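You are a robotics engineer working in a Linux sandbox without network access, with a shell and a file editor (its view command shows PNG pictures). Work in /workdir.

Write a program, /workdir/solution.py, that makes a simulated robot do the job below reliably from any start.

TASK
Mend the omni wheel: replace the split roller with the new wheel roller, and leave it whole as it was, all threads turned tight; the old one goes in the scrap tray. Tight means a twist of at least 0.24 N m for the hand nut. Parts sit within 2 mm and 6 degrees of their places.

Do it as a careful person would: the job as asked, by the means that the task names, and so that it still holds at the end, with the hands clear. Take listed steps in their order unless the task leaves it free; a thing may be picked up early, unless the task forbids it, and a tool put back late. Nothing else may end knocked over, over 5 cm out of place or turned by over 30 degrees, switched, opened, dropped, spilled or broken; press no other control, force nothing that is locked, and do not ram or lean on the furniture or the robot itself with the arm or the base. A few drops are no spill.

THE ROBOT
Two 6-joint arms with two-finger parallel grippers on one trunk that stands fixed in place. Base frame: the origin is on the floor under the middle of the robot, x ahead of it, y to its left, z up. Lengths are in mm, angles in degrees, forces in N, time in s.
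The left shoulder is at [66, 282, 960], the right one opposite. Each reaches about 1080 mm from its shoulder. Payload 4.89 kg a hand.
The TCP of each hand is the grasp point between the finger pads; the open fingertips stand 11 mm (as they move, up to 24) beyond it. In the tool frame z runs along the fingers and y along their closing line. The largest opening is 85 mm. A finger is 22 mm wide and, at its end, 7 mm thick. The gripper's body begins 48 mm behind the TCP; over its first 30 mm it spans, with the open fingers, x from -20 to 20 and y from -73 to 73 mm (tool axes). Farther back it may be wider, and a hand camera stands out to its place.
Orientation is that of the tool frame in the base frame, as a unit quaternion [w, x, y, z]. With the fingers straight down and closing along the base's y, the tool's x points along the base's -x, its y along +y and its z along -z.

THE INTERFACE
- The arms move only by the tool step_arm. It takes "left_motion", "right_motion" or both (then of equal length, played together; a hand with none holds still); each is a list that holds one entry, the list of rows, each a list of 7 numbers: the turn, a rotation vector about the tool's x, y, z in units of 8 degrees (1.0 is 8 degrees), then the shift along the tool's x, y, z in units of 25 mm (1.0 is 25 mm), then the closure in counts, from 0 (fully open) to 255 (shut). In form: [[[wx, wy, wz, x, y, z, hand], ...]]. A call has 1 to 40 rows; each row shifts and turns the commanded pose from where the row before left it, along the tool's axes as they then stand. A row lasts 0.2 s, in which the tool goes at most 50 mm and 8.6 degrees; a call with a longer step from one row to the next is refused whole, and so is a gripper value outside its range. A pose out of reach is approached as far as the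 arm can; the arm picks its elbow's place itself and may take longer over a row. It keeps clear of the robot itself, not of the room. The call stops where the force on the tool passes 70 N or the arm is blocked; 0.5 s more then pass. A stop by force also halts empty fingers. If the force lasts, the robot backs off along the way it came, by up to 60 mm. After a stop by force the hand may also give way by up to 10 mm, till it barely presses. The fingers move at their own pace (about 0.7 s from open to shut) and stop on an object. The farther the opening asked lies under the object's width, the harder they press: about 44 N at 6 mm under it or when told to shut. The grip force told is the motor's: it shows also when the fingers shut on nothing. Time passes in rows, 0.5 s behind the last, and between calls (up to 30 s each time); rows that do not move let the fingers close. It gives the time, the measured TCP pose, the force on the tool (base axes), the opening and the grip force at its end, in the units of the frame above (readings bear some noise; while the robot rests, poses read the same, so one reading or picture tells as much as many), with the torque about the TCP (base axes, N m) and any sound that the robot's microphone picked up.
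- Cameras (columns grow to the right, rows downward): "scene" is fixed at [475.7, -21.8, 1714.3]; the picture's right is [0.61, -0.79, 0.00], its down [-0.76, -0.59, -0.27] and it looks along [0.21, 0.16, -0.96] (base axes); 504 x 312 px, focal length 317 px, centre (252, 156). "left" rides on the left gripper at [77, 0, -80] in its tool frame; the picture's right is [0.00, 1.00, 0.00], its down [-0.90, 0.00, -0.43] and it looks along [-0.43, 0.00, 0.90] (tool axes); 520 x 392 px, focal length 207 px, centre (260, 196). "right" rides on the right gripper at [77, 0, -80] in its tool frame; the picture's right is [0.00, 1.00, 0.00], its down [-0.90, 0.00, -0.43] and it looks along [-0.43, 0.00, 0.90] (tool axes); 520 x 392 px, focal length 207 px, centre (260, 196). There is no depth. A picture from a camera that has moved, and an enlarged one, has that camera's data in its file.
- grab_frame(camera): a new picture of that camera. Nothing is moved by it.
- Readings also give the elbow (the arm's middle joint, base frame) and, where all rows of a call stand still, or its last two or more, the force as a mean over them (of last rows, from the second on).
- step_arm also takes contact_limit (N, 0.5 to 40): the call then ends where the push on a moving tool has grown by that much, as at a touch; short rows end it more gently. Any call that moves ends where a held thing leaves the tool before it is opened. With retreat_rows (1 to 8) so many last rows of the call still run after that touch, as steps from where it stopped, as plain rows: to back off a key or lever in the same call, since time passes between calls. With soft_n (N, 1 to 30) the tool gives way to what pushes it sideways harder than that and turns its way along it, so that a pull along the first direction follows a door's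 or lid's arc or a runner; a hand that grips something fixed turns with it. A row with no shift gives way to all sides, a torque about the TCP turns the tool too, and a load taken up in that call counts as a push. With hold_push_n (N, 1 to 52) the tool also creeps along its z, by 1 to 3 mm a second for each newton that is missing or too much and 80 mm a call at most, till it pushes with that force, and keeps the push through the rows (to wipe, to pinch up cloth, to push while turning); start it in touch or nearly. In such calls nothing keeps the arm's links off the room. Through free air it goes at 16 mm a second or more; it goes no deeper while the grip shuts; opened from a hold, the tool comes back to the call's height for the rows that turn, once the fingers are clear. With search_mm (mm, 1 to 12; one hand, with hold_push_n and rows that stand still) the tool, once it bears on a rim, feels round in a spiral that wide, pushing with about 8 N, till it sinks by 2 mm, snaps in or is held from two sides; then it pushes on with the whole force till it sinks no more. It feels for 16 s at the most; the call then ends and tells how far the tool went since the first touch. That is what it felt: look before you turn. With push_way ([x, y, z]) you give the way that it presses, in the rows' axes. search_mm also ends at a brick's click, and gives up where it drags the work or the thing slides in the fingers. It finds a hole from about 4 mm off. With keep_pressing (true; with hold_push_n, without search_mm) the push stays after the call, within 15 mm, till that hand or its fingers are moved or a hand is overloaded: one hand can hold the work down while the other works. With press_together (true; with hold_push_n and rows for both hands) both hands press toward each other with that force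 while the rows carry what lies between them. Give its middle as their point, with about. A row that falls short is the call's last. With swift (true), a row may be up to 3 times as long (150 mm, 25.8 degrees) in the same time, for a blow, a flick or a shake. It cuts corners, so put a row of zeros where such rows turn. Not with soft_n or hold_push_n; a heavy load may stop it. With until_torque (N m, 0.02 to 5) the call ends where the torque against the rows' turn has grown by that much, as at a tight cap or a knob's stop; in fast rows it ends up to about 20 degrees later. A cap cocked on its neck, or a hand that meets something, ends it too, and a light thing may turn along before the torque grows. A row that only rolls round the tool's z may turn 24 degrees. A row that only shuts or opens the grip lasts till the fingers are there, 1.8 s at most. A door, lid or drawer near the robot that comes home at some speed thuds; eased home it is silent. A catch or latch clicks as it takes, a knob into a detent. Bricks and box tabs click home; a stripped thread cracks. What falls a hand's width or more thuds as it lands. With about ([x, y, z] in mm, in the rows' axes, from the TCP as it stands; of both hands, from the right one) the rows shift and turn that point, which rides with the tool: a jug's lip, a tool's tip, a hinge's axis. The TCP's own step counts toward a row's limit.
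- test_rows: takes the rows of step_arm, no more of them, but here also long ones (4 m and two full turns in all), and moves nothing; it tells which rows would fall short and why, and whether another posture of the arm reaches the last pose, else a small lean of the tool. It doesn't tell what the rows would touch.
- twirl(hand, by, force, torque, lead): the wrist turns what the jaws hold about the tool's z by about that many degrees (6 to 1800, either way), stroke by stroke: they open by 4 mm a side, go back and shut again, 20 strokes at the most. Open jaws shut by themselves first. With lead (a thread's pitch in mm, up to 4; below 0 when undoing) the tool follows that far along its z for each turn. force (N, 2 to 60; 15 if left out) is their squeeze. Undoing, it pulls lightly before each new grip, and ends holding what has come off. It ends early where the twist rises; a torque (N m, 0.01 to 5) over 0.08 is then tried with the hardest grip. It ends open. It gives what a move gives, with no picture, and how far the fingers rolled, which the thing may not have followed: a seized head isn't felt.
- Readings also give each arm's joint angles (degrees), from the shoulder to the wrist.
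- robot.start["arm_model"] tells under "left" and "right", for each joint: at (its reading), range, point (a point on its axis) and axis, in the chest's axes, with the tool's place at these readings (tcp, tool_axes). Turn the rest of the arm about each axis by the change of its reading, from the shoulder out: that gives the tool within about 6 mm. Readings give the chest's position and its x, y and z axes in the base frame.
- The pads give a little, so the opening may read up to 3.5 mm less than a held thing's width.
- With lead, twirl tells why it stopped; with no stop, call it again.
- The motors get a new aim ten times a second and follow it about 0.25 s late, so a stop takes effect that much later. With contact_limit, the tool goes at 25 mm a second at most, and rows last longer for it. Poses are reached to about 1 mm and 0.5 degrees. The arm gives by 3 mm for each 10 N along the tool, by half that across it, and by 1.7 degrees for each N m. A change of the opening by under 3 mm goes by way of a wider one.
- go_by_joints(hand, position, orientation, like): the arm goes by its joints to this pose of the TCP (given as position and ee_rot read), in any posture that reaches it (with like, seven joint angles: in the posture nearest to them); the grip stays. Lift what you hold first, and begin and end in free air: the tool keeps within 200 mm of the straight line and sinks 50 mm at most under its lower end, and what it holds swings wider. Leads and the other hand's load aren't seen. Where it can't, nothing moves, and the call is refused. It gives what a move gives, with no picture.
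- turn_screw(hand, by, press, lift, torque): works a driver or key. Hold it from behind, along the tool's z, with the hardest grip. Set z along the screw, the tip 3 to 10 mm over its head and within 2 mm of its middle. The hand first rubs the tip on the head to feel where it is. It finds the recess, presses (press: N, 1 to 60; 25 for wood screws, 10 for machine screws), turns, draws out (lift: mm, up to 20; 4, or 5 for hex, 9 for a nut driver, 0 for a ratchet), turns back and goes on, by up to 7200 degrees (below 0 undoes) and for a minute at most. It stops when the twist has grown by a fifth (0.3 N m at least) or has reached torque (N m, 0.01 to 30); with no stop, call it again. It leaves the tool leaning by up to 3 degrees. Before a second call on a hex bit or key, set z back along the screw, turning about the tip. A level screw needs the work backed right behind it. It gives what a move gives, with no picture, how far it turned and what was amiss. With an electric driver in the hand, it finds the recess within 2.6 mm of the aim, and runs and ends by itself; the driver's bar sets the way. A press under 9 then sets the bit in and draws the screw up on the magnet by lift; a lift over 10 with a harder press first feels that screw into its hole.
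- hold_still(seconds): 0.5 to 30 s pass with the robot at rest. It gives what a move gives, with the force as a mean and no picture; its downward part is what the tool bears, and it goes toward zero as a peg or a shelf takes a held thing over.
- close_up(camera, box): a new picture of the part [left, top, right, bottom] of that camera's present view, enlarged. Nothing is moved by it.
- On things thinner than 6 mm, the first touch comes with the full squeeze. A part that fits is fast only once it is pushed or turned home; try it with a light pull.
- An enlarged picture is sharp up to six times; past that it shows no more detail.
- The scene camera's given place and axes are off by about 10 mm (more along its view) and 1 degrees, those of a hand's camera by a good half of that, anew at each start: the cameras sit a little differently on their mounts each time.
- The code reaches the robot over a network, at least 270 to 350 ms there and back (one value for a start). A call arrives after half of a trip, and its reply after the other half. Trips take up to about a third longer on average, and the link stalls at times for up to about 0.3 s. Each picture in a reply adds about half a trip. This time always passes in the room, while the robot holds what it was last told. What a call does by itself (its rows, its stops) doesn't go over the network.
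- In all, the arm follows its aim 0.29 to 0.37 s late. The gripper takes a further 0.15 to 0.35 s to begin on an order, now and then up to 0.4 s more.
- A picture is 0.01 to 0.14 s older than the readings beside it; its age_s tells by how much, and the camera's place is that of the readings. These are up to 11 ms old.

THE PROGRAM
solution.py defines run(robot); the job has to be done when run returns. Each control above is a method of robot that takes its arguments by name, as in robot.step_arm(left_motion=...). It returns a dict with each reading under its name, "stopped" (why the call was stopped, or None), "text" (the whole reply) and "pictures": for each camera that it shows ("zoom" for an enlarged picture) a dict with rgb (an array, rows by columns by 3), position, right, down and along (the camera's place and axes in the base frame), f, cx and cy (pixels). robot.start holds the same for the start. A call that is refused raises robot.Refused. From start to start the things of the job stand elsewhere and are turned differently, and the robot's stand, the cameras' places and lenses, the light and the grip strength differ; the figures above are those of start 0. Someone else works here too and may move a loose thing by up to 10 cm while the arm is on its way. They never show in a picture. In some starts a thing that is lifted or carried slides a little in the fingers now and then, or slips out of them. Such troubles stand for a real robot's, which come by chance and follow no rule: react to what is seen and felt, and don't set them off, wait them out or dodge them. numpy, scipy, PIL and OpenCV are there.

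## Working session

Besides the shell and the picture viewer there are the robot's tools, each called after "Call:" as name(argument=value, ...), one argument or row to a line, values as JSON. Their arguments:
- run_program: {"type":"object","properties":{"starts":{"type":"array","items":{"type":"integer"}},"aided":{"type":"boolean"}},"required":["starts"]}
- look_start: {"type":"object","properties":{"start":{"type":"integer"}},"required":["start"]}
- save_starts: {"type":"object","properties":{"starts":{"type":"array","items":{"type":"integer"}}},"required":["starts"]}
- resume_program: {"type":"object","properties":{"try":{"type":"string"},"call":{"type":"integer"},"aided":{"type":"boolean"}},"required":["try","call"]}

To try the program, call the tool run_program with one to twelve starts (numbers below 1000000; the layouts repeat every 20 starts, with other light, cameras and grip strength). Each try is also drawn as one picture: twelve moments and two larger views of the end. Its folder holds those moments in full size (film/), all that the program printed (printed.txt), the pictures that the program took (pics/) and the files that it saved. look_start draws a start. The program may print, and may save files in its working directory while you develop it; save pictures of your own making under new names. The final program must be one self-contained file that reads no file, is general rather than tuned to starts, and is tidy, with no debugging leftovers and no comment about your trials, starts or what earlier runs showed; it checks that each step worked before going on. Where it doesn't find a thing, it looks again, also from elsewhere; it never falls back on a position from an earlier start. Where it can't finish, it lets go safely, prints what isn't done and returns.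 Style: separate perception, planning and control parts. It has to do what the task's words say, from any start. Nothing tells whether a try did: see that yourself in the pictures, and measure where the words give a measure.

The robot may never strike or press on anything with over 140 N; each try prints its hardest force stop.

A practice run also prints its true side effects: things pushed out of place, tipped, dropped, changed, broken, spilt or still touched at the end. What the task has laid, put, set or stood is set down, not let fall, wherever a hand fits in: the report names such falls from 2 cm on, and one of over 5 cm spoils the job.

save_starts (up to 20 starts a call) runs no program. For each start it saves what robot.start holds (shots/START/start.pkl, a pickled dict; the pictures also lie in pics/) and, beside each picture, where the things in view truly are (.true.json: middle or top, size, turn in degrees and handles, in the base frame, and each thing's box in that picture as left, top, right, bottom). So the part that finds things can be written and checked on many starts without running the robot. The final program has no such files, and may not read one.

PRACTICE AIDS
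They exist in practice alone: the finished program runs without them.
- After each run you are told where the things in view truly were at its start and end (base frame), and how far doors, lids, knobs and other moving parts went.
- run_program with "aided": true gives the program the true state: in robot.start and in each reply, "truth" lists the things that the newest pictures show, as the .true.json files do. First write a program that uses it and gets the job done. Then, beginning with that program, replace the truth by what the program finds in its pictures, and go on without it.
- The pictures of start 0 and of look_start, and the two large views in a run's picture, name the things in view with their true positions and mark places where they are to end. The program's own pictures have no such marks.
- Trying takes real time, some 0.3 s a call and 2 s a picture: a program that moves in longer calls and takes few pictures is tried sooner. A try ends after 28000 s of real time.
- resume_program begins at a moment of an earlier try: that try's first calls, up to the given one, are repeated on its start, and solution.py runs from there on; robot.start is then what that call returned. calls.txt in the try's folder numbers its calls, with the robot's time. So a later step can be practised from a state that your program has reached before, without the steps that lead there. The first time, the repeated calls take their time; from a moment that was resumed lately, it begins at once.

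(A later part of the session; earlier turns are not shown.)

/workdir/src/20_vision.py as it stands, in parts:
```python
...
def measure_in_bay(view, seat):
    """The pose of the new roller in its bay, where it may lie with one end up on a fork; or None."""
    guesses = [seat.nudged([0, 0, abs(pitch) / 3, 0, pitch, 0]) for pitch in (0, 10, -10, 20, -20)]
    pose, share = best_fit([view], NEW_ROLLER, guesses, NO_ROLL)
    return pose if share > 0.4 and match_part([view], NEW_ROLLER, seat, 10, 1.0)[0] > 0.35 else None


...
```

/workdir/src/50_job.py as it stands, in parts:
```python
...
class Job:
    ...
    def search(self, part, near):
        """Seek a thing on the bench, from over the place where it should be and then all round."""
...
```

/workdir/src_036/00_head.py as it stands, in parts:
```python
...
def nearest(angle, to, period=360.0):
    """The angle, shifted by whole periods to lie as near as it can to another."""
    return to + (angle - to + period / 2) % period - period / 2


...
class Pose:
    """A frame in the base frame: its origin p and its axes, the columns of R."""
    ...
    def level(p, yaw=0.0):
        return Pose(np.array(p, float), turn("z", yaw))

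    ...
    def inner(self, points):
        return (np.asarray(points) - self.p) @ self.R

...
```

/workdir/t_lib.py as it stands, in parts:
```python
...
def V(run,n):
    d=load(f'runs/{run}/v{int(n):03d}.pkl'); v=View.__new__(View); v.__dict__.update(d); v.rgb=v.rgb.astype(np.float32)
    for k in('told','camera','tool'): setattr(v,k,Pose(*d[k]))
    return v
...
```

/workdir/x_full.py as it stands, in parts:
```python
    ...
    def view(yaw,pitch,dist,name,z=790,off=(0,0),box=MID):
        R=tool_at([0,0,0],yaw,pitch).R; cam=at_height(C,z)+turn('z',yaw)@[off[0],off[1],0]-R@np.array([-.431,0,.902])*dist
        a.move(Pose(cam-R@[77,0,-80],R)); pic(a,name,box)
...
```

```bash
cd /workdir && cat src/20_vision.py
```

```text
# =============================================================================
# Perception
# =============================================================================

BENCH_RGB = np.array([200.0, 165.0, 112.0])   # every picture is balanced so that the bench looks so
CONTRAST = {                                  # colour mixes that are high on a part, nil on the bench
    "grey": np.array([0.15, -0.86, 1.0]),
    "green": np.array([-0.60, 1.0, -0.40]),
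    "red": np.array([0.60, -1.0, 0.40]),
    "yellow": np.array([0.05, 0.62, -1.0]),
    "black": np.array([-0.4, -0.4, -0.2]),
    "olive": np.array([-1.0, 0.3, 0.2]),
}


def tints(rgb):
    """Logarithms of how much redder, bluer and lighter than the bench a colour is."""
    r, g, b = np.moveaxis(np.log((rgb + 4) / (BENCH_RGB + 4)), -1, 0)
    return r - g, b - g, g


class View:
    """A picture with its camera; for a hand's camera also the tool that may hide things."""

    def __init__(self, picture, tool=None, width=None):
        self.rgb = picture["rgb"].astype(np.float32)
        axes = np.column_stack([picture["right"], picture["down"], picture["along"]])
        self.told = Pose(np.array(picture["position"], float), Rotation.from_matrix(axes).as_matrix())
        self.camera = self.told
        self.f = picture["f"]
        self.centre = np.array([picture["cx"], picture["cy"]]) - 0.5
        self.tool, self.width = tool, width

    def bench_colour(self):
        """The deepest tan that fills a fair part of the picture, or None."""
        pixels = cv2.blur(self.rgb, (3, 3))[::3, ::3].reshape(-1, 3)
        warm, blue, light = tints(pixels)
        tan = (abs(warm) < 0.18) & (light > -0.8)
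        levels = np.arange(-0.2, 0.2, 0.01)
        shares = np.array([np.mean(tan & (abs(blue - level) < 0.025)) for level in levels])
        peaks = (shares > 0.035) & (shares == ndimage.maximum_filter1d(shares, 9))
        if not peaks.any():
            return None
        return np.median(pixels[tan & (abs(blue - levels[peaks][0]) < 0.035)], axis=0)

    def balance(self, bench_rgb):
        if bench_rgb is not None:
            self.rgb *= (BENCH_RGB / bench_rgb).astype(np.float32)
        return self

    def project(self, points):
        local = self.camera.inner(points)
        return self.f * local[..., :2] / np.maximum(local[..., 2:], 1.0) + self.centre

    def magnification(self, point):
        """Pixels to the mm at that point."""
        return self.f / np.linalg.norm(point - self.camera.p)

    def sample(self, image, pixels):
        grid = pixels.astype(np.float32)
        return cv2.remap(image, grid[..., 0], grid[..., 1], cv2.INTER_LINEAR,
                         borderMode=cv2.BORDER_REPLICATE)

    def sees(self, points):
        """Which points lie in the picture and are not behind the gripper."""
        pixels = self.project(points)
        seen = np.all((pixels > 2) & (pixels < np.array(self.rgb.shape[1::-1]) - 3), -1)
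        if self.tool is None:
            return seen
        eye, local = self.tool.inner(self.camera.p), self.tool.inner(points)
        tip, run = fingertip(self.width), np.maximum(eye[0] - local[..., 0], 1e-3)
        for x in (-12.0, -6.0, 0.0, 6.0, 12.0):
            crossing = eye + (local - eye) * ((eye[0] - x) / run)[..., None]
            back, out = tip - crossing[..., 2], abs(crossing[..., 1]) - self.width / 2
            finger = (back > -1) & (out > -0.7) & (out < 9 + np.maximum(0.7 * back, 2 * back - 45))
            seen &= ~((finger | (back > 55)) & (local[..., 0] < x))
        return seen


class Map:
    """Views laid out on a level plane, x along the columns and y along the rows."""

    def __init__(self, views, middle, radius, cell):
        steps = np.arange(-radius, radius + cell / 2, cell)
        x, y = np.meshgrid(steps, steps)
        self.cell = cell
        self.points = np.stack([x, y, 0 * x], -1) + middle
        self.seen = np.array([view.sees(self.points) for view in views])
        layers = []
        for view in views:
            blur = cell * view.magnification(middle) / 3
            picture = cv2.GaussianBlur(view.rgb, (0, 0), max(blur, 0.3))
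            layers.append(view.sample(picture, view.project(self.points)))
        self.warm, self.blue, self.light = tints(np.array(layers))

    def mask(self, colour):
        """At each place, the share of the views which show that colour there."""
        warm, blue, light = self.warm, self.blue, self.light
        shows = {
            "bench": (abs(warm) < 0.1) & (blue < 0.12) & (blue > -0.25) & (light > -0.7),
            "green": (warm < -0.45) & (blue < 0.25),
            "red": (warm > 0.42) & (blue > -0.05),
            "yellow": (blue < -0.5) & (warm > -0.25) & (warm < 0.4),
            "grey": (blue > 0.17) & (warm > -0.4) & (warm < 0.05) & (light > -0.9),
            "black": (light < -1.0) & (abs(warm) < 0.45),
            "olive": (light < -0.6) & (warm < -0.04) & (warm > -0.45) & (blue < 0.25),
        }[colour]
        return np.sum(shows & self.seen, 0) / np.maximum(np.sum(self.seen, 0), 1)

    def distance(self, point):
        return np.linalg.norm(self.points[..., :2] - point[:2], axis=-1)

    def share(self, mask, kernel):
        """At each place, the share of the kernel's cells that the mask fills."""
        return cv2.filter2D(mask.astype(np.float32), -1, kernel / kernel.sum(),
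                            borderType=cv2.BORDER_CONSTANT)

    def band(self, inner, outer):
        steps = np.arange(-int(outer / self.cell), int(outer / self.cell) + 1) * self.cell
        r = np.hypot(*np.meshgrid(steps, steps))
        return ((r >= inner) & (r <= outer)).astype(np.float32)

    def stencil(self, outline, yaw, radius):
        half = int(radius / self.cell)
        corners = (outline @ turn("z", yaw).T)[:, :2] / self.cell + half
        return cv2.fillPoly(np.zeros((2 * half + 1,) * 2, np.float32),
                            [np.round(corners * 16).astype(np.int32)], 1.0, shift=4)

    def peak(self, score):
        index = np.unravel_index(np.argmax(score), score.shape)
        return float(score[index]), self.points[index].copy()


@dataclass
class Edges:
    """Points of a shape with the pixels where their edges were found."""
    points: np.ndarray
    pixels: np.ndarray
    normals: np.ndarray
    sought: int

    def misses(self, view, pose):
        return np.sum((view.project(pose.outer(self.points)) - self.pixels) * self.normals, -1)


def find_edges(view, part, pose, reach):
    """Seek the part's outline in the picture, up to reach (mm) from where the pose puts it."""
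    points, along, outward = part.shape.outline(pose.inner(view.camera.p))
    seen = view.sees(pose.outer(points))
    points, along, outward = points[seen], along[seen], outward[seen]
    if len(points) < 8:
        return Edges(np.zeros((0, 3)), np.zeros((0, 2)), np.zeros((0, 2)), 8)
    pixels = view.project(pose.outer(points))
    normals = (view.project(pose.outer(points + 0.1 * along)) - pixels)[:, ::-1] * [1, -1]
    normals /= np.linalg.norm(normals, axis=1, keepdims=True) + 1e-9
    out = view.project(pose.outer(points + 0.1 * outward)) - pixels
    normals *= np.sign(np.sum(normals * out, 1))[:, None]

    span = max(2.5, reach * view.magnification(pose.p))
    steps = np.arange(-np.ceil(span) - 3, np.ceil(span) + 3.1, 0.5)
    image = view.rgb @ CONTRAST[part.colour].astype(np.float32)
    lines = view.sample(image, pixels[:, None] + steps[:, None] * normals[:, None])
    fall = -ndimage.gaussian_filter1d(lines, 1.6, axis=1, order=1, mode="nearest")
    crest = (fall > np.roll(fall, 1, 1)) & (fall >= np.roll(fall, -1, 1)) & (abs(steps) <= span)
    best = np.argmax(crest * fall * (1 - 0.4 * (steps / span) ** 2).clip(0), 1).clip(1, len(steps) - 2)
    index = np.arange(len(points))
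    before, top, after = (fall[index, best + k] for k in (-1, 0, 1))
    good = crest[index, best] & (top > max(0.6, 0.3 * np.percentile(top, 75)))
    shift = steps[best] + 0.25 * (after - before) / np.maximum(2 * top - before - after, 1e-6)
    return Edges(points[good], (pixels + shift[:, None] * normals)[good], normals[good], len(points))


LEVEL = np.array([9.0, 9.0, 0.02, 0.01, 0.01, 9.0])      # how freely a fit may shift and turn a pose
ANY_HEIGHT = np.array([9.0, 9.0, 9.0, 0.01, 0.01, 9.0])
ON_SHAFT = np.array([0.3, 0.3, 9.0, 0.01, 0.01, 9.0])
HANGING = np.array([0.3, 0.3, 9.0, 9.0, 9.0, 9.0])
NO_ROLL = np.array([9.0, 9.0, 9.0, 0.01, 9.0, 9.0])
ANY_POSE = np.full(6, 9.0)
CLOSE = (3.0, 1.5, 0.7, 0.5)                             # how far each round of a fit seeks the edges
WIDE = (6.0, 4.0, *CLOSE)


def fit_pose(views, part, guess, freedom=LEVEL, reaches=CLOSE):
    """Fit the part to the pictures; gives the pose and the share of its outline that agrees."""
    def misses(x):
        return np.concatenate([edges.misses(view, guess.nudged(x)) for view, edges in zip(views, found)])

    step = np.zeros(6)
    for reach in reaches:
        found = [find_edges(view, part, guess.nudged(step), reach) for view in views]
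        if len(misses(step)) < 8:
            return guess, 0.0
        scale = max(0.4, 0.3 * reach * views[0].magnification(guess.p))
        step = least_squares(lambda x: np.concatenate([tempered(misses(x), scale), x / freedom]), step,
                             x_scale=np.minimum(freedom, 1.0), max_nfev=12).x
    return guess.nudged(step), float(np.sum(abs(misses(step)) < 1.0) / sum(edges.sought for edges in found))


def agreement(view, part, pose, reach):
    """How much of the part's outline has an edge near it, nearer ones counting for more."""
    edges = find_edges(view, part, pose, reach)
    misses = edges.misses(view, pose) / view.magnification(pose.p)
    return float(np.sum(1 - np.minimum(abs(misses) / reach, 1)) / edges.sought)


def best_fit(views, part, guesses, freedom, reaches=CLOSE):
    """The best of the fits from the six likeliest of these guesses."""
    def promise(guess):
        return sum(agreement(view, part, guess, 0.7 * reaches[0]) for view in views)

    likeliest = sorted(guesses, key=promise, reverse=True)[:6]
    return max((fit_pose(views, part, guess, freedom, reaches) for guess in likeliest), key=lambda fit: fit[1])


def tempered(misses, scale):
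    """Residuals whose squares grow only slowly for outliers."""
    return np.sign(misses) * scale * np.sqrt(np.log1p((misses / scale) ** 2))


def match_part(views, part, near, radius, cell, shunned=(), surround=None):
    """The score and level pose of the likeliest patch of the part's colour and outline near a pose.

    Shunned are (point, radius) pairs; surround is the colour that the patch has to lie amid.
    """
    chart = Map(views, near.p + part.waist * UP, radius + part.radius + 32, cell)
    mask, handicap = chart.mask(part.colour), 9.0 * (chart.distance(near.p) > radius)
    for point, keep_off in shunned:
        handicap += 9.0 * (chart.distance(point) < keep_off)
    if surround:
        amid = chart.share(chart.mask(surround), chart.band(part.radius + 16, part.radius + 30))
        handicap += 2 * np.maximum(0.55 - amid, 0)
    found = []
    steps = np.arange(-7, 8) if part.period in (45, 180) else np.zeros(1)     # the others look round
    for yaw in near.yaw + steps * part.period / 15:
        inside = chart.stencil(part.footprint, yaw, part.radius + 12)
        gap = ndimage.distance_transform_edt(inside == 0) * cell
        halo = ((gap > 4) & (gap < 11)).astype(np.float32)
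        score, point = chart.peak(chart.share(mask, inside) - chart.share(mask, halo) - handicap)
        found.append((score, Pose.level(point - part.waist * UP, yaw)))
    return max(found, key=lambda item: item[0])


def match_at_heights(views, part, near, heights, radius, shunned=()):
    """The best match at any of these heights over a pose; views from several sides tell them apart."""
    return max((match_part(views, part, near.shifted(height * UP), radius, 1.5, shunned) for height in heights),
               key=lambda item: item[0])


def measure_part(view, part, near, radius):
    """The exact pose of a part that lies upright within radius of a pose, or None."""
    score, rough = match_part([view], part, near, radius, 1.0)
    yaws = np.arange(4) * part.period / 4 if part.period < 45 else [0.0]
    guesses = [Pose.level(rough.p, rough.yaw + yaw) for yaw in yaws if score > 0.3]
    pose, share = best_fit([view], part, [near, *guesses], LEVEL)
    needed = {OLD_ROLLER: 0.2, NEW_ROLLER: 0.4}.get(part, 0.55)     # cracks and forks break up an outline
    if share < needed:
        return None
    yaw = near.yaw if part is CAP else nearest(pose.yaw, near.yaw, part.period)
    return pose.nudged([0, 0, 0, 0, 0, yaw - pose.yaw])


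def measure_fallen(views, part, rough, floor_z):
    """The pose of a part that lies any way up near a level pose, or None."""
    _, level = match_at_heights(views, part, rough, range(-12, 25, 4), 25)
    tilts = range(0, 181, 20) if part in (CAP, NUT) else range(0, 50, 12)
    guesses = [part.tipped(level.shifted(height * UP), tilt * heading(way)) for height in (-8, -4, 0, 4, 8)
               for tilt in tilts for way in (range(0, 360, 30) if tilt % 180 else [0])]
    reaches = CLOSE if part is CAP else WIDE
    pose, _ = best_fit(views, part, guesses, ANY_POSE, reaches)
    turned = [pose.nudged([0, 0, 0, 0, 0, yaw]) for yaw in (0, 4, -4, 8, -8, 12)]
    flat = [measure_part(view, part, rough.shifted(height * UP), 25)
            for view in views[:2] for height in (0, 12)]
    pose, share = best_fit(views, part, [*turned, *filter(None, flat)], ANY_POSE, reaches)
    if share < 0.35:
        return None
    return part.tipped(pose, [180, 0, 0]) if other_way_up(views, part, pose, floor_z) else pose


def other_way_up(views, part, pose, floor_z):
    """The outline hardly tells top from bottom. But the cap's underside has a dark bore, the nut's
    a brass collar, and a sprocket that lies on its boss has its teeth up off what it lies on."""
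    if part not in (CAP, NUT):
        return part is SPROCKET and pose.tilt < 10 and 8 < pose.p[2] - floor_z < 16
    sights = [pose.inner(view.camera.p) for view in views]
    best = np.argmax([abs(sight[2]) / np.linalg.norm(sight) for sight in sights])
    view, sees_top = views[best], sights[best][2] > 0
    face = part.shape.rings[-1 if sees_top else 0, 0, 2]
    rings = [pose.outer(ring(radius, face)) for radius in ((2.5, 7.5) if part is CAP else (10.3, 14.8))]
    mark, plain = np.median(view.sample(view.rgb, view.project(rings)) @ CONTRAST[part.colour], axis=1)
    return sees_top == (mark < 0.72 * plain)


def measure_on_shaft(view, part, seat):
    """The pose of a part that is on the shaft, at its seat or higher, or None."""
    yaws = [0.0] if part is CAP else np.arange(0, part.period, 7.5)
    guesses = [Pose.level(seat.p + height * UP, seat.yaw + yaw)
               for height in np.arange(0, SHAFT_LENGTH + 1 - part.seat.p[2], 4) for yaw in yaws]
    pose, share = best_fit([view], part, guesses, ON_SHAFT)
    if share < 0.55 and part in (COVER, SPROCKET):
        pose, share = fit_pose([view], part, pose, HANGING, WIDE if part is COVER else CLOSE)
    if share < 0.55 or flat_distance(pose.p, seat.p) > 3 or pose.p[2] < seat.p[2] - 3:
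        return None
    height = pose.p[2] if pose.p[2] > seat.p[2] + 2 else seat.p[2]
    return Pose.level(at_height(seat.p, height), nearest(pose.yaw, seat.yaw, part.period))


def measure_in_bay(view, seat):
    """The pose of the new roller in its bay, where it may lie with one end up on a fork; or None."""
    guesses = [seat.nudged([0, 0, abs(pitch) / 3, 0, pitch, 0]) for pitch in (0, 10, -10, 20, -20)]
    pose, share = best_fit([view], NEW_ROLLER, guesses, NO_ROLL)
    return pose if share > 0.4 and match_part([view], NEW_ROLLER, seat, 10, 1.0)[0] > 0.35 else None


def measure_held(view, part, expected):
    """The pose of the part in the fingers: as high and level as expected unless it clearly slid."""
    slid = [expected.nudged([0, 0, height, 0, 0, yaw])
            for height, yaw in ((0, 0), (4, 0), (-4, 0), (-8, 0), (0, 5), (0, -5))]
    pose, share = expected, 0.15
    for guesses, freedom, gain in (([expected], LEVEL, 0.1), (slid, ANY_HEIGHT, 0.1),
                                   (slid, NO_ROLL if part.shape is BARREL else ANY_POSE, 0.15)):
        fit = best_fit([view], part, guesses, freedom)
        if fit[1] > share + gain:
            pose, share = fit
    return pose


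def measure_stray_roller(views, rough, bench_z):
    """The pose of the new roller near a rough one, in its cradle or else on the bare bench."""
    guesses = [Pose.level(at_height(rough.p, bench_z + height), rough.yaw + yaw)
               for height in (CRADLE_HEIGHT, NEW_ROLLER.underside) for yaw in (0, 10, -10)]
    return best_fit(views, NEW_ROLLER, guesses, LEVEL, WIDE)[0]


def spot_at_wheel(views, part, hub, yaw):
    """The rough pose of a part that lies loose on top of the wheel or, if small, right beside it; or None."""
    shunned = {COVER: [(hub.p, 40)], NEW_ROLLER: [(bay_middle(hub, bay), 18) for bay in range(1, 8)]}
    middle, heights = Pose.level(hub.p + part.underside * UP, yaw), range(0, max(21, int(part.seat.p[2]) + 7), 4)
    found = [match_at_heights(views, part, middle, heights, HUB.radius, shunned.get(part, ()))]
    if part in (CAP, NUT):
        found.append(match_at_heights(views, part, middle, [-HUB_HEIGHT], 110, [(hub.p, HUB.radius + 5)]))
    score, pose = max(found, key=lambda item: item[0])
    return pose if score > 0.45 else None


def spot_clutter(views, point, radius):
    """(point, radius) pairs that cover whatever stands on the bench near a part of that radius."""
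    chart = Map(views, point, radius + 40, 4.0)
    covered = (chart.mask("bench") == 0) & chart.seen.any(0) & (chart.distance(point) > radius + 6)
    return [(place, 3.0) for place in chart.points[ndimage.binary_opening(covered)]]


def spot_wheel(view, bench_z):
    """The score and place of the likeliest ring of green rollers amid bare bench."""
    chart = Map([view], np.array([650.0, 0.0, bench_z + HUB_HEIGHT]), 620, 4.0)
    green = chart.mask("green")
    rollers = np.minimum(chart.share(green, chart.band(50, 74)), 0.45)
    amid = np.minimum(chart.share(chart.mask("bench"), chart.band(82, 104)), 0.6)
    return chart.peak(rollers * amid / 0.27 - 2 * chart.share(green, chart.band(0, 36)))


def measure_wheel(view, near, heights=(0.0,)):
    """The pose of the closed wheel near a point, and the share of the cover's rim that agrees."""
    found = []
    for height in heights:
        chart = Map([view], near + (height + COVER.waist) * UP, 115, 1.5)
        grey, green = chart.mask("grey"), chart.mask("green")
        for yaw in range(0, 45, 3):
            spokes = chart.stencil(COVER.footprint, yaw, 72)
            score, point = chart.peak(chart.share(grey, spokes * chart.band(40, 72))
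                                      + chart.share(green, (1 - spokes) * chart.band(52, 72)))
            found.append((score, Pose.level(point - COVER.waist * UP, yaw)))
    likeliest = sorted(found, key=lambda item: -item[0])[:len(heights)]
    return max((fit_pose([view], COVER, pose, ANY_HEIGHT, (5.0, 3.0, 1.5, 0.7, 0.5))
                for _, pose in likeliest), key=lambda fit: fit[1])


def calibrate(views, poses, height=None):
    """Find the error of the camera's mount and the wheel's pose that make all the views agree.

    poses holds the wheel's pose as each view alone shows it; height is its z if that is known.
    Also gives the share of the cover's rim that agrees.
    """
    rough = Pose.level(np.mean([pose.p for pose in poses], 0), poses[0].yaw)
    cameras = [view.camera for view in views]
    edges = [find_edges(view, COVER, Pose.level(pose.p, nearest(pose.yaw, rough.yaw, 45)), 0.6)
             for view, pose in zip(views, poses)]

    def wheel_for(x):
        for view, camera in zip(views, cameras):
            view.camera = camera.nudged(x[:6])
        return rough.nudged([*x[6:8], x[8] if height is None else height - rough.p[2], 0, 0, x[9]])

    def misses(x):
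        wheel = wheel_for(x)
        return np.concatenate([found.misses(view, wheel) for view, found in zip(views, edges)])

    x = np.zeros(10)
    for scale in (5.0, 0.5, 0.5, 0.5):
        x = least_squares(lambda x: np.concatenate([tempered(misses(x), scale), x / 30]), x, max_nfev=25).x
        edges = [find_edges(view, COVER, wheel_for(x), 0.6) for view in views]
    return x[:6], wheel_for(x), np.sum(abs(misses(x)) < 1.0) / sum(found.sought for found in edges)


def green_shares(views, hub):
    """How much green each of the eight bays shows, beginning at the hub's x axis."""
    chart = Map(views, hub.p + 5 * UP, 80, 1.5)
    green = chart.mask("green")
    return np.array([green[chart.distance(bay_middle(hub, bay)) < 7].mean() for bay in range(8)])


class Eye:
    """A hand's camera, with what has been learnt of its mount and its colours."""

    def __init__(self, hand):
        self.hand = hand
        self.whole = View(hand.robot.start["pictures"][hand.side])
        self.mount = hand.pose.inverse() @ self.whole.told
        self.mount_error = np.zeros(6)
        self.bench_rgb = self.whole.bench_colour()
        self.sightings = []

    def look(self, point=None, radius=0.0):
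        """A new view: the whole picture, or one enlarged round a point."""
        hand = self.hand
        if point is None:
            reply = hand.robot.grab_frame(camera=hand.side)
        else:
            reply = hand.robot.close_up(camera=hand.side, box=self.box(point, radius))
        view = View(next(iter(reply["pictures"].values())), hand.pose, hand.width)
        self.sightings.append((hand.pose, view.told.p))
        if point is None and view.bench_colour() is not None:
            self.bench_rgb = view.bench_colour()
        return self.correct(view.balance(self.bench_rgb))

    def box(self, point, radius):
        self.whole.camera = (self.hand.pose @ self.mount).nudged(self.mount_error)
        size = np.array(self.whole.rgb.shape[1::-1])
        depth = self.whole.camera.inner(point)[2]
        half = size / 2 * np.clip(2 * radius * self.whole.f / depth / size[1], 0.2, 1.0)
        middle = np.clip(self.whole.project(point), half, size - half)
        return [int(round(edge)) for edge in (*(middle - half), *(middle + half))]

    def correct(self, view):
        """Allow for the mount's error, and for the steady shift between camera and arm readings."""
        design = np.vstack([np.hstack([tool.R, np.eye(3)[:, :2]]) for tool, _ in self.sightings])
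        gaps = np.concatenate([place - tool.outer(self.mount.p) for tool, place in self.sightings])
        shift = np.linalg.solve(design.T @ design + 0.01 * np.eye(5), design.T @ gaps)[3:]
        view.camera = Pose(view.told.p - [*shift, 0], view.told.R).nudged(self.mount_error)
        return view
```

```bash
cd /workdir && sed -n 250,310p src/50_job.py; cat t_lib.py; cat b.sh; cat x_drop5.py
```

```text
        low = hand.load and passing_distance(start.p, target.p, self.hub.p) > hand.load.radius + 40
        level = max(self.hub.p[2] + (60 if low else 108), start.p[2], target.p[2])
        hand.move(start.no_lower_than(level), target.no_lower_than(level), target)

    def shift(self, part, put):
        """Take a part and put it in its next place; after a mishap find it and begin again."""
        for _ in range(TRIES):
            try:
                self.take(part)
                put(part)
                return
            except Mishap as mishap:
                print(f"{mishap}; looking for it")
            self.empty_hands(part)
            if part is OLD_ROLLER and self.scrap_in_tray():
                return
            self.where[part] = self.find_in_wheel(part) or self.find_again(part)
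        raise Failure(f"the {part.name} keeps getting away")

    def empty_hands(self, part):
        """Let go after a mishap, and note over which place on the bench the part last was."""
        last = self.hand.pose @ self.held if self.held else self.where[part]
        self.held = None
        if self.hand.closure == SHUT:
            self.hand.set_opening(max(part.opening, self.hand.width + 10))
        self.hand.rest(2)
        self.let_wheel_go()
        self.where[part] = Pose.level(at_height(last.p, self.bench_z + part.underside), last.yaw)

    def roll_over(self, part, lane):
        """Pinch a part that lies awkwardly, and set it down in the lane, turned toward upright."""
        hand = self.hand
        opening, pick, place = plan_roll(hand, part, self.where[part], lane, self.obstacles(part))
        hand.set_opening(opening)
        self.close_on(part, pick, slack=np.inf)
        hand.creep(12, 6)
        self.travel(tool_at(place.p + 55 * UP, lane.yaw))
        hand.move(place.shifted(55 * UP))
        self.lower(place, 3)
        hand.release(opening)
        away = hand.pose.nudged([0, 0, -40, 0, 0, 0]).shifted(15 * UP)
        hand.move(away, tool_at(away.p + 50 * UP, lane.yaw))
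        self.where[part] = lane
        self.where[part] = self.find_again(part)

    def pick_up(self, part):
        """Take a part that lies loose, after setting it upright or in the open if need be."""
        lane = None
        for _ in range(2 * TRIES):
            self.hand.set_opening(part.opening)
            located, roller = self.locate(part), part.shape is BARREL
            if located and not (roller and self.clutter):
                self.grasp(part, self.loose_grasp(part))
                return self.hand.creep(12, 6)
            if roller and not located:
                break
            lane = lane or choose_lane(self.overlook(self.hub.p), self.hand, self.wheel_foot)
            self.roll_over(part, lane)
        raise Mishap(f"the {part.name} doesn't lie so that it can be taken")

    def take(self, part):
import sys,pickle,time,glob,os,re
from PIL import Image
exec(''.join(open(f).read() for f in sorted(glob.glob('src/[0-3]*.py'))))
np.set_printoptions(suppress=True,precision=2,linewidth=200)
PARTS={p.name:p for p in (CAP,NUT,SPROCKET,COVER,NEW_ROLLER,OLD_ROLLER,HUB,TRAY)}
def load(f): return pickle.load(open(f,'rb'))
def V(run,n):
    d=load(f'runs/{run}/v{int(n):03d}.pkl'); v=View.__new__(View); v.__dict__.update(d); v.rgb=v.rgb.astype(np.float32)
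    for k in('told','camera','tool'): setattr(v,k,Pose(*d[k]))
    return v
def draw(view,items,sc=2,reach=.5,label=''):
    im=cv2.resize(np.clip(view.rgb,0,255).astype(np.uint8),None,fx=sc,fy=sc,interpolation=cv2.INTER_CUBIC)
    for part,pose in items:
        e=find_edges(view,part,pose,reach); ms=e.misses(view,pose)
        pts=part.shape.outline(pose.inner(view.camera.p))[0]; pts=pose.outer(pts); pts=pts[view.sees(pts)]
        for u in view.project(pts): cv2.circle(im,tuple(np.round((u+.5)*sc-.5).astype(int)),1,(0,0,255),-1)
        for u,m in zip(e.pixels,ms): cv2.circle(im,tuple(np.round((u+.5)*sc-.5).astype(int)),1,(0,255,255) if abs(m)<1 else (255,0,255),-1)
    cv2.putText(im,label,(4,14),0,.5,(255,255,0),1)
    return im
def save(ims,cols=2,f='v/a.png'):
    h=max(i.shape[0] for i in ims); w=max(i.shape[1] for i in ims)
    ims=[np.pad(i,((0,h-i.shape[0]),(0,w-i.shape[1]),(0,0))) for i in ims]
    while len(ims)%cols: ims.append(ims[0]*0)
    Image.fromarray(np.vstack([np.hstack(ims[i:i+cols]) for i in range(0,len(ims),cols)])).save(f)
def held_cases(run):
    for l in open(f'runs/{run}/log.txt'):
        m=re.search(r'measure_held view(\d+) ([a-z ]+?) <\[([^\]]*)\] y(\S+) t',l)
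        if m: yield int(m[1]),PARTS[m[2]],Pose.level([float(x) for x in m[3].split()],float(m[4]))
#!/bin/bash
# b.sh [dbg files]
./mk.sh src/[0-9]*.py "$@"

# ---- practice only: let each part slip at the end of its carry back to the wheel, twice, then leave it to the program
_count = {}
_bring = Job.bring
def bring(self, part, target, clear):
    hand = self.hand
    if flat_distance(target.p, self.seat(part).p) < 5 and part is not OLD_ROLLER:
        _count[part] = _count.get(part, 0) + 1
        if _count[part] <= 2:
            self.travel((target @ self.held.inverse()).shifted(clear * UP))
            L('DROP', part.name, fmt(hand.pose))
            load = hand.load
            hand.set_opening(hand.width + 3.5); hand.rest(4)
            hand.load, hand.closure = load, SHUT
            hand.rest(); hand.rest(2)
    return _bring(self, part, target, clear)
Job.bring = bring
_empty = Job.empty_hands
def empty_hands(self, part):
    _empty(self, part)
    for i in range(2):
        (self.robot.grab_frame(camera='scene') if i else self.eye.look())
        t = min((t for t in DBG['truth'] if t['name'] == TRUE_NAME[part.name] and (part is not NEW_ROLLER or all(np.linalg.norm(t['centre'] - bay_middle(self.hub, b)) > 4 for b in range(1, 8)))), key=lambda t: 0, default=None)
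        if t: break
    print('LAND', part.name, t and ('off', round(flat_distance(t['centre'], self.seat(part).p)), 'z', t['centre'][2], 'tilt', t.get('tilt')), 'call', DBG['n'])
Job.empty_hands = empty_hands
```

```bash
cd /workdir && cat > t36.py <<'EOF'
from t_lib import *
rows=[]
for d in sorted(glob.glob('runs/02[0-2]_start*')+glob.glob('runs/03[3-6]_start*')):
    run=d[5:]; seen=set()
    for l in open(d+'/log.txt'):
        m=re.search(r'< match_part \(view(\d+)\) new roller <\[(.*?)\] y(\S+) t\S+> 10 1.00 => \((\S+),',l)
        if m and m[1] not in seen:
            seen.add(m[1])
            try: v=V(run,m[1])
            except Exception: continue
            seat=Pose.level(np.array(m[2].split(),float),float(m[3]))
            if not v.truth: continue
            t=min((t for t in v.truth if t['name']=='wheel roller'),key=lambda t:np.linalg.norm(t['centre']-seat.p))
            off=np.linalg.norm(t['centre']-seat.p)
            if off>25: continue
            r=measure_in_bay(v,seat)
            if r is None: print(run,m[1],'NONE', round(off,1)); continue
            print(run,m[1],'true',seat.inner(t['centre']).round(1),t['tilt'],'fit',seat.inner(r.p).round(1),'slope %.1f roll %.1f yaw %.1f'%(np.degrees(np.arcsin(r.R[2,0])),np.degrees(np.arcsin(r.R[2,1])),nearest(r.yaw-seat.yaw,0)))
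EOF
python t36.py
```

```text
022_start60 41 true [-0.1 -0.7  0. ] 15 fit [-0.4 -0.1 -0.4] slope -12.8 roll 0.3 yaw 1.3
022_start62 41 true [0.2 0.  0.2] 15 fit [0.2 0.3 0.3] slope -12.9 roll 0.3 yaw 1.1
022_start70 42 true [-0.7  0.2 -0.1] 15 fit [-0.7  0.6 -0.6] slope -14.5 roll 0.2 yaw 0.8
022_start71 41 true [ 0.1 -0.6 -0.1] 15 fit [-0.4  0.  -0.5] slope -13.0 roll 0.1 yaw 0.8
022_start72 43 true [-0.1  0.4  0. ] 15 fit [ 0.6 -0.2  0.3] slope 12.0 roll 0.1 yaw -0.3
022_start73 41 true [-0.4 -0.5  0.1] 15 fit [-0.2  0.2 -0.8] slope 10.7 roll 0.2 yaw -0.9
022_start75 41 true [-0.6  0.4 -0.1] 15 fit [-0.3  0.2  0.9] slope -13.2 roll 0.2 yaw 0.7
022_start77 42 true [1.1 0.2 0.1] 15 fit [0.1 0.5 0. ] slope -12.3 roll 0.3 yaw 1.2
022_start78 41 true [-0.4  0.3  0.1] 15 fit [-0.2 -0.1  0. ] slope 10.4 roll 0.1 yaw -0.7
022_start79 41 true [-0.2 -0.1  0. ] 15 fit [0.2 0.2 1.4] slope 10.6 roll 0.1 yaw -0.5
022_start80 41 true [ 0.1 -0.8  0.3] 15 fit [-0.  -0.1 -0.1] slope -11.5 roll 0.1 yaw 0.3
022_start81 41 true [0.7 0.  0.3] 15 fit [-0.4  0.1 -0.9] slope -13.7 roll 0.3 yaw 1.0
033_start106 134 true [ 0.   0.5 -0.1] 15 fit [ 0.2  0.4 -0.1] slope -11.3 roll 0.1 yaw 0.2
033_start109 118 true [0.7 0.1 0. ] 15 fit [-0.2  0.3 -0.1] slope -14.5 roll -0.0 yaw -0.0
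033_start110 103 true [ 0.6  1.1 -0.2] 15 fit [ 0.1  0.6 -0. ] slope -11.0 roll 0.1 yaw 0.8
034_start100 50 true [ 0.6 -0.1 -0.2] 15 fit [ 0.2  0.1 -0.1] slope -11.9 roll 0.2 yaw 0.6
034_start101 56 true [ 0.4 -0.  -0.3] 15 fit [-0.2  0.1 -0.6] slope -11.5 roll 0.1 yaw 0.6
034_start102 58 true [ 0.5 -0.2  0. ] 40 fit [-0.2 -0.3 -0.4] slope -11.7 roll 0.2 yaw 0.9
034_start102 59 true [ 0.3 -0.3  0. ] 40 fit [-0.2 -0.3 -0.2] slope -13.3 roll 0.3 yaw 0.9
034_start102 62 true [ 0.5 -0.1  0. ] 45 fit [-0.1  0.2 -0.7] slope -12.3 roll 0.2 yaw 0.9
034_start104 50 true [ 0.1 -0.6  0.2] 13 fit [-0.6 -0.3  0.5] slope -11.6 roll 0.1 yaw 0.4
034_start105 50 true [-0.1  0.1 -0.1] 45 fit [ 0.1  0.3 -0. ] slope 13.3 roll 0.2 yaw -0.6
034_start106 50 true [-0.3 -0.8 -0.2] 15 fit [ 0.2  0.1 -0.2] slope -11.6 roll 0.0 yaw 0.1
034_start107 38 NONE 15.7
034_start107 55 NONE 15.7
034_start107 72 NONE 15.6
034_start107 89 NONE 15.7
034_start107 106 NONE 15.6
034_start108 39 true [-0.2 -2.2  7.1] 69 fit [-0.7 -2.3  6.3] slope 20.5 roll 2.4 yaw -7.5
034_start108 40 true [-0.2 -2.3  7.1] 69 fit [-0.7 -2.4  6.6] slope 20.9 roll 2.5 yaw -7.7
034_start108 48 true [-0.2 -0.4  0.1] 75 fit [ 0.2 -0.2 -0.8] slope 13.1 roll 0.1 yaw -0.5
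034_start109 55 true [-0.1 -0.2  0.2] 75 fit [ 0.  -0.2  0. ] slope 14.1 roll 0.0 yaw -0.0
035_start100 59 true [ 0.4 -0.2 -0.2] 100 fit [ 0.1 -0.1 -0.1] slope -11.4 roll 0.1 yaw 0.7
035_start102 54 true [ 0.7 -0.6 -0.2] 142 fit [ 0.1 -0.   0.4] slope -11.7 roll 0.1 yaw 0.4
035_start103 53 true [-0.3 -0.2 -0.1] 17 fit [0.1 0.1 1.1] slope 10.7 roll 0.0 yaw -0.2
035_start103 54 true [-0.3 -0.2 -0.1] 17 fit [0.  0.1 0.3] slope 13.5 roll 0.2 yaw -0.8
035_start103 57 true [-0.1 -0.1 -0.1] 15 fit [ 0.3 -0.3  0.4] slope 13.6 roll 0.2 yaw -0.8
035_start104 59 true [0.1 0.4 0.2] 165 fit [-0.1  0.2  0.2] slope -11.1 roll 0.1 yaw 0.6
035_start106 87 true [-0.2 -0.8 -0.4] 45 fit [-0.1 -0.2  0.5] slope -12.1 roll 0.1 yaw 0.3
035_start107 53 true [-0.3  0.1 -0.2] 75 fit [-0.3  0.3  0.5] slope -13.0 roll 0.2 yaw 0.6
035_start107 54 true [-0.2 -0.2 -0.2] 75 fit [-0.3  0.2  0.4] slope -13.7 roll 0.2 yaw 0.7
035_start107 57 true [ 0.6 -0.1 -0.2] 75 fit [-0.1  0.2  0.1] slope -14.0 roll 0.1 yaw 0.3
035_start109 62 true [ 1.4 -0.   0.2] 135 fit [ 0.2  0.2 -0.1] slope -12.7 roll 0.1 yaw 0.3
035_start110 54 true [ 0.4  1.  -0.2] 47 fit [-0.4  0.5 -0. ] slope -12.9 roll 0.2 yaw 0.8
035_start111 37 NONE 13.2
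035_start111 57 NONE 13.2
035_start111 77 NONE 13.3
035_start111 97 NONE 13.2
035_start111 117 NONE 13.1
036_start112 40 true [-1.1 -0.1  4.1] 11 fit [-0.7 -0.1  2.6] slope 13.7 roll 0.0 yaw -0.1
036_start112 41 true [-1.2 -0.1  4.1] 11 fit [-0.7 -0.2  2.9] slope 13.9 roll 0.0 yaw -0.2
036_start112 43 true [-1.1  0.8  7.1] 31 fit [-0.9  1.3  6. ] slope 13.8 roll -0.4 yaw 2.2
036_start112 44 true [-1.1  0.9  7.1] 31 fit [-0.9  1.5  5.7] slope 14.6 roll -0.4 yaw 2.1
036_start112 46 true [-0.9  0.9  6.1] 30 fit [-1.   1.3  5.6] slope 13.5 roll -0.6 yaw 2.1
036_start112 47 true [-0.9  0.9  6.1] 30 fit [-0.9  1.4  5.6] slope 14.7 roll -0.6 yaw 2.1
036_start112 55 true [-0.5 -0.3  0.1] 45 fit [-0.2  0.4 -0.4] slope -11.2 roll 0.1 yaw 0.3
036_start113 40 true [-0.4  0.1  4.1] 17 fit [-0.8  0.   2.2] slope 13.4 roll 0.1 yaw -0.4
036_start113 41 true [-0.3 -0.1  4.1] 17 fit [-0.8  0.1  2.2] slope 13.6 roll 0.1 yaw -0.5
036_start113 43 true [-0.5 -0.2  4.1] 8 fit [-0.8  0.3  2.5] slope 12.5 roll 0.1 yaw -0.5
036_start113 44 true [-0.4 -0.1  4.1] 8 fit [-0.8  0.4  2.3] slope 12.7 roll 0.1 yaw -0.5
036_start113 50 true [-0.5 -0.2  0.1] 15 fit [-0.3 -0.1 -0.8] slope -11.6 roll 0.1 yaw 0.7
036_start114 40 true [-0.6  0.2  6.1] 21 fit [-0.7  0.2  7. ] slope 21.9 roll 0.2 yaw -0.7
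036_start114 41 true [-0.4  0.1  6.1] 21 fit [-0.7  0.3  6.5] slope 22.0 roll 0.2 yaw -0.7
036_start114 43 true [-0.4  0.1  6.1] 21 fit [-0.1  0.1  6.9] slope 22.5 roll 0.1 yaw -0.4
036_start114 44 true [-0.6  0.2  6.1] 21 fit [-0.   0.1  7.1] slope 22.5 roll 0.1 yaw -0.4
036_start114 48 true [0.2 0.3 0.1] 15 fit [0.4 0.  1.1] slope 12.1 roll 0.0 yaw -0.2
036_start115 40 true [ 0.6 -0.4  6.3] 16 fit [ 0.9 -0.2  7.1] slope -22.4 roll 0.0 yaw 0.1
036_start115 41 true [ 0.5 -0.2  6.3] 16 fit [ 1.  -0.1  7.1] slope -22.3 roll 0.0 yaw 0.1
036_start115 43 true [-0.1 -0.4  6.3] 28 fit [ 0.3 -0.   7.5] slope -23.0 roll 0.1 yaw 0.4
036_start115 44 true [-0.2 -0.5  6.3] 28 fit [0.3 0.  7.3] slope -22.7 roll 0.1 yaw 0.3
036_start115 48 true [-3.3 -0.5  5.3] 34 fit [-3.2  0.1  5.7] slope -27.7 roll -0.3 yaw -1.4
036_start115 50 true [-3.1 -0.3  5.3] 34 fit [-3.1  0.1  6. ] slope -29.2 roll -0.5 yaw -1.3
036_start115 51 true [-3.  -0.4  5.3] 34 fit [-3.2  0.1  5.8] slope -28.2 roll -0.4 yaw -1.4
036_start115 53 true [-1.3 -0.6 -4.7] 56 fit [-1.1  0.1 -5.8] slope -52.6 roll -0.2 yaw -0.7
036_start115 57 true [-0.9 -0.4 -4.7] 56 fit [-1.1  0.1 -5.7] slope -52.8 roll -0.3 yaw -0.8
036_start115 59 true [-1.1 -0.4 -4.7] 56 fit [-1.1  0.  -5.5] slope -52.7 roll -0.2 yaw -0.7
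036_start116 41 true [-0.5  0.1  0.2] 15 fit [-0.2 -0.1 -0. ] slope -13.7 roll 0.2 yaw 1.2
036_start116 42 true [-0.8 -0.1  0.2] 15 fit [-0.2 -0.1 -0.4] slope -14.0 roll 0.4 yaw 1.4
036_start116 44 true [-0.6 -0.   0.2] 15 fit [-0.2 -0.2 -0.4] slope -14.0 roll 0.4 yaw 1.6
036_start116 45 true [-0.6 -0.1  0.2] 15 fit [-0.1 -0.2 -0.4] slope -14.0 roll 0.4 yaw 1.5
036_start116 48 true [-0.5 -0.1  0.2] 15 fit [ 0.1 -0.1  0.4] slope 12.1 roll 0.2 yaw -1.1
036_start117 70 true [0.9 0.2 6.2] 20 fit [ 0.7 -0.   6.7] slope -23.2 roll 0.2 yaw 0.6
036_start117 71 true [0.9 0.3 6.2] 20 fit [0.7 0.  6.7] slope -23.2 roll 0.2 yaw 0.6
036_start117 73 true [ 1.  -1.   6.2] 17 fit [ 0.8 -0.6  6.9] slope -22.7 roll 0.5 yaw 1.8
036_start117 74 true [ 0.8 -0.8  6.2] 17 fit [ 0.7 -0.5  6.6] slope -23.0 roll 0.5 yaw 1.8
036_start117 78 true [-2.9  0.4 -3.8] 61 fit [-3.3  0.8 -4.5] slope -60.0 roll 2.2 yaw 6.5
036_start117 80 true [-2.8  0.3 -3.8] 61 fit [-3.3  0.8 -5. ] slope -59.7 roll 2.2 yaw 6.4
036_start117 101 true [-2.6  0.4 -3.8] 61 fit [-3.3  0.8 -4.6] slope -59.7 roll 2.2 yaw 6.3
036_start117 122 true [-2.9  0.3 -3.8] 61 fit [-3.3  0.7 -4.7] slope -59.9 roll 2.1 yaw 6.2
036_start118 41 true [0.5 0.1 5.9] 20 fit [ 0.6 -0.   7. ] slope -23.2 roll 0.2 yaw 0.7
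036_start118 42 true [0.7 0.1 5.9] 20 fit [ 0.6 -0.   7. ] slope -23.0 roll 0.2 yaw 0.7
036_start118 44 true [ 1.3 -0.   5.9] 20 fit [ 0.9 -0.1  7. ] slope -23.2 roll 0.1 yaw 0.3
036_start118 45 true [1.7 0.  5.9] 20 fit [ 0.9 -0.1  7.1] slope -23.5 roll 0.1 yaw 0.3
036_start118 49 true [ 0.4 -0.  -0.1] 15 fit [ 0.1 -0.2  0.2] slope -13.4 roll 0.1 yaw 0.4
036_start119 40 true [1.7 0.8 3.8] 16 fit [0.8 0.3 2.9] slope -12.8 roll 0.1 yaw 0.5
036_start119 41 true [1.5 0.5 3.8] 16 fit [0.8 0.3 3. ] slope -12.8 roll 0.1 yaw 0.4
036_start119 43 true [1.5 0.5 5.8] 17 fit [1.  0.4 5.7] slope -19.4 roll 0.3 yaw 0.8
036_start119 44 true [1.6 0.5 5.8] 17 fit [1.  0.4 5.8] slope -19.1 roll 0.2 yaw 0.7
036_start119 52 true [-0.4  0.3 -0.2] 15 fit [-0.1  0.4 -0.7] slope 12.9 roll 0.3 yaw -1.1
```

```bash
cd /workdir && diff src_036/50_job.py src/50_job.py; diff src_036/20_vision.py src/20_vision.py; sed -n 306,335p src/50_job.py
```

```text
212c212
<         """A view from over the wheel, which also renews the hub's pose."""
---
>         """A view from over the wheel. It renews the hub's pose, unless the cover hangs high and hides it."""
216c216
<             if self.measure_hub(view):
---
>             if self.measure_hub(view) or measure_on_shaft(view, COVER, self.seat(COVER)):
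219a220,223
>     def look_at_bay(self):
>         swing = self.hand.sign * nearest(self.hub.yaw + 180 - self.hand.easy_yaw(self.hub.p), 0)
>         return self.look_at_wheel((np.clip(swing, -150, 150), 0))
> 
221c225
<         """The part's pose if it is on the shaft or, for a roller, in the bay; else None."""
---
>         """The part's pose if it is on the shaft, or its seat if it is a roller in the bay; else None."""
226,231c230,233
<         to_bay = self.hand.sign * nearest(self.hub.yaw + 180 - self.hand.easy_yaw(self.hub.p), 0)
<         view = self.look_at_wheel((np.clip(to_bay, -150, 150), 0))
<         score, pose = match_part([view], part, self.seat(part), 10, 1.0)
<         if score < 0.35:
<             return None
<         return measure_part(view, part, self.seat(part), 10) if part is NEW_ROLLER else self.seat(part)
---
>         view, seat = self.look_at_bay(), self.seat(part)
>         if part is NEW_ROLLER:
>             return seat if measure_in_bay(view, seat) else None
>         return seat if match_part([view], part, seat, 10, 1.0)[0] > 0.35 else None
506a509,517
>     def straighten(self, roller):
>         """A roller that sits askew in the fingers is laid on the bench, where it lies level, and taken anew."""
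>         target = self.carried_pose(self.free_spot(roller) + roller.underside * UP)
>         self.travel((target @ self.held.inverse()).shifted(25 * UP))
>         self.lower(target @ self.held.inverse(), 3)
>         self.let_go(roller)
>         self.where[roller] = target
>         self.pick_up(roller)
> 
514c525,528
<         for offset in (0, 1, -1, 0, 2, -2, 3, -3):
---
>         had_fallen = flat_distance(self.where[part].p, self.hub.p) < HUB.radius
>         for attempt, offset in enumerate((0, 1, -1, 2, -2, 0, 1, -1, 3, -3)):
>             if attempt == 5 or (attempt == 0 and had_fallen):
>                 self.straighten(part)
599,600c613,615
<         pose = self.find_in_wheel(part)
<         if pose is None or np.linalg.norm(pose.p - self.seat(part).p) > 2.2:
---
>         pose = (measure_in_bay(self.look_at_bay(), self.seat(part)) if part is NEW_ROLLER
>                 else self.find_in_wheel(part))
>         if pose is None or pose.tilt > ASLANT or np.linalg.norm(pose.p - self.seat(part).p) > 3:
175a176
> HANGING = np.array([0.3, 0.3, 9.0, 9.0, 9.0, 9.0])
297a299,300
>     if share < 0.55 and part in (COVER, SPROCKET):
>         pose, share = fit_pose([view], part, pose, HANGING, WIDE if part is COVER else CLOSE)
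301a305,311
> 
> 
> def measure_in_bay(view, seat):
>     """The pose of the new roller in its bay, where it may lie with one end up on a fork; or None."""
>     guesses = [seat.nudged([0, 0, abs(pitch) / 3, 0, pitch, 0]) for pitch in (0, 10, -10, 20, -20)]
>     pose, share = best_fit([view], NEW_ROLLER, guesses, NO_ROLL)
>     return pose if share > 0.4 and match_part([view], NEW_ROLLER, seat, 10, 1.0)[0] > 0.35 else None
            lane = lane or choose_lane(self.overlook(self.hub.p), self.hand, self.wheel_foot)
            self.roll_over(part, lane)
        raise Mishap(f"the {part.name} doesn't lie so that it can be taken")

    def take(self, part):
        if not self.mounted(part):
            return self.pick_up(part)
        self.hand.set_opening(part.opening)
        pose = self.find_in_wheel(part)
        if pose is None:
            raise Mishap(f"the {part.name} is not in the wheel")
        self.where[part] = pose
        if part is CAP:
            self.pull_cap()
        elif part is NUT:
            self.unscrew_nut()
        else:
            self.grasp(part, grasp_pose(self.hand, part, pose))
        self.lift_clear(part)

    def close_on(self, part, pose, slack=3.5):
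        hand = self.hand
        self.travel(pose.shifted(HOVER * UP))
        if hand.feel_to(pose.shifted(UP)) and hand.pose.p[2] > pose.p[2] + 3:
            self.clutter += [(hand.pose.outer([0, side * (hand.width / 2 + 7), 24]), 16) for side in (1, -1)]
            raise Mishap(f"something is in the way of the {part.name}")
        hand.settle(pose)
        hand.grip(part, slack)
        self.clutter = []
```

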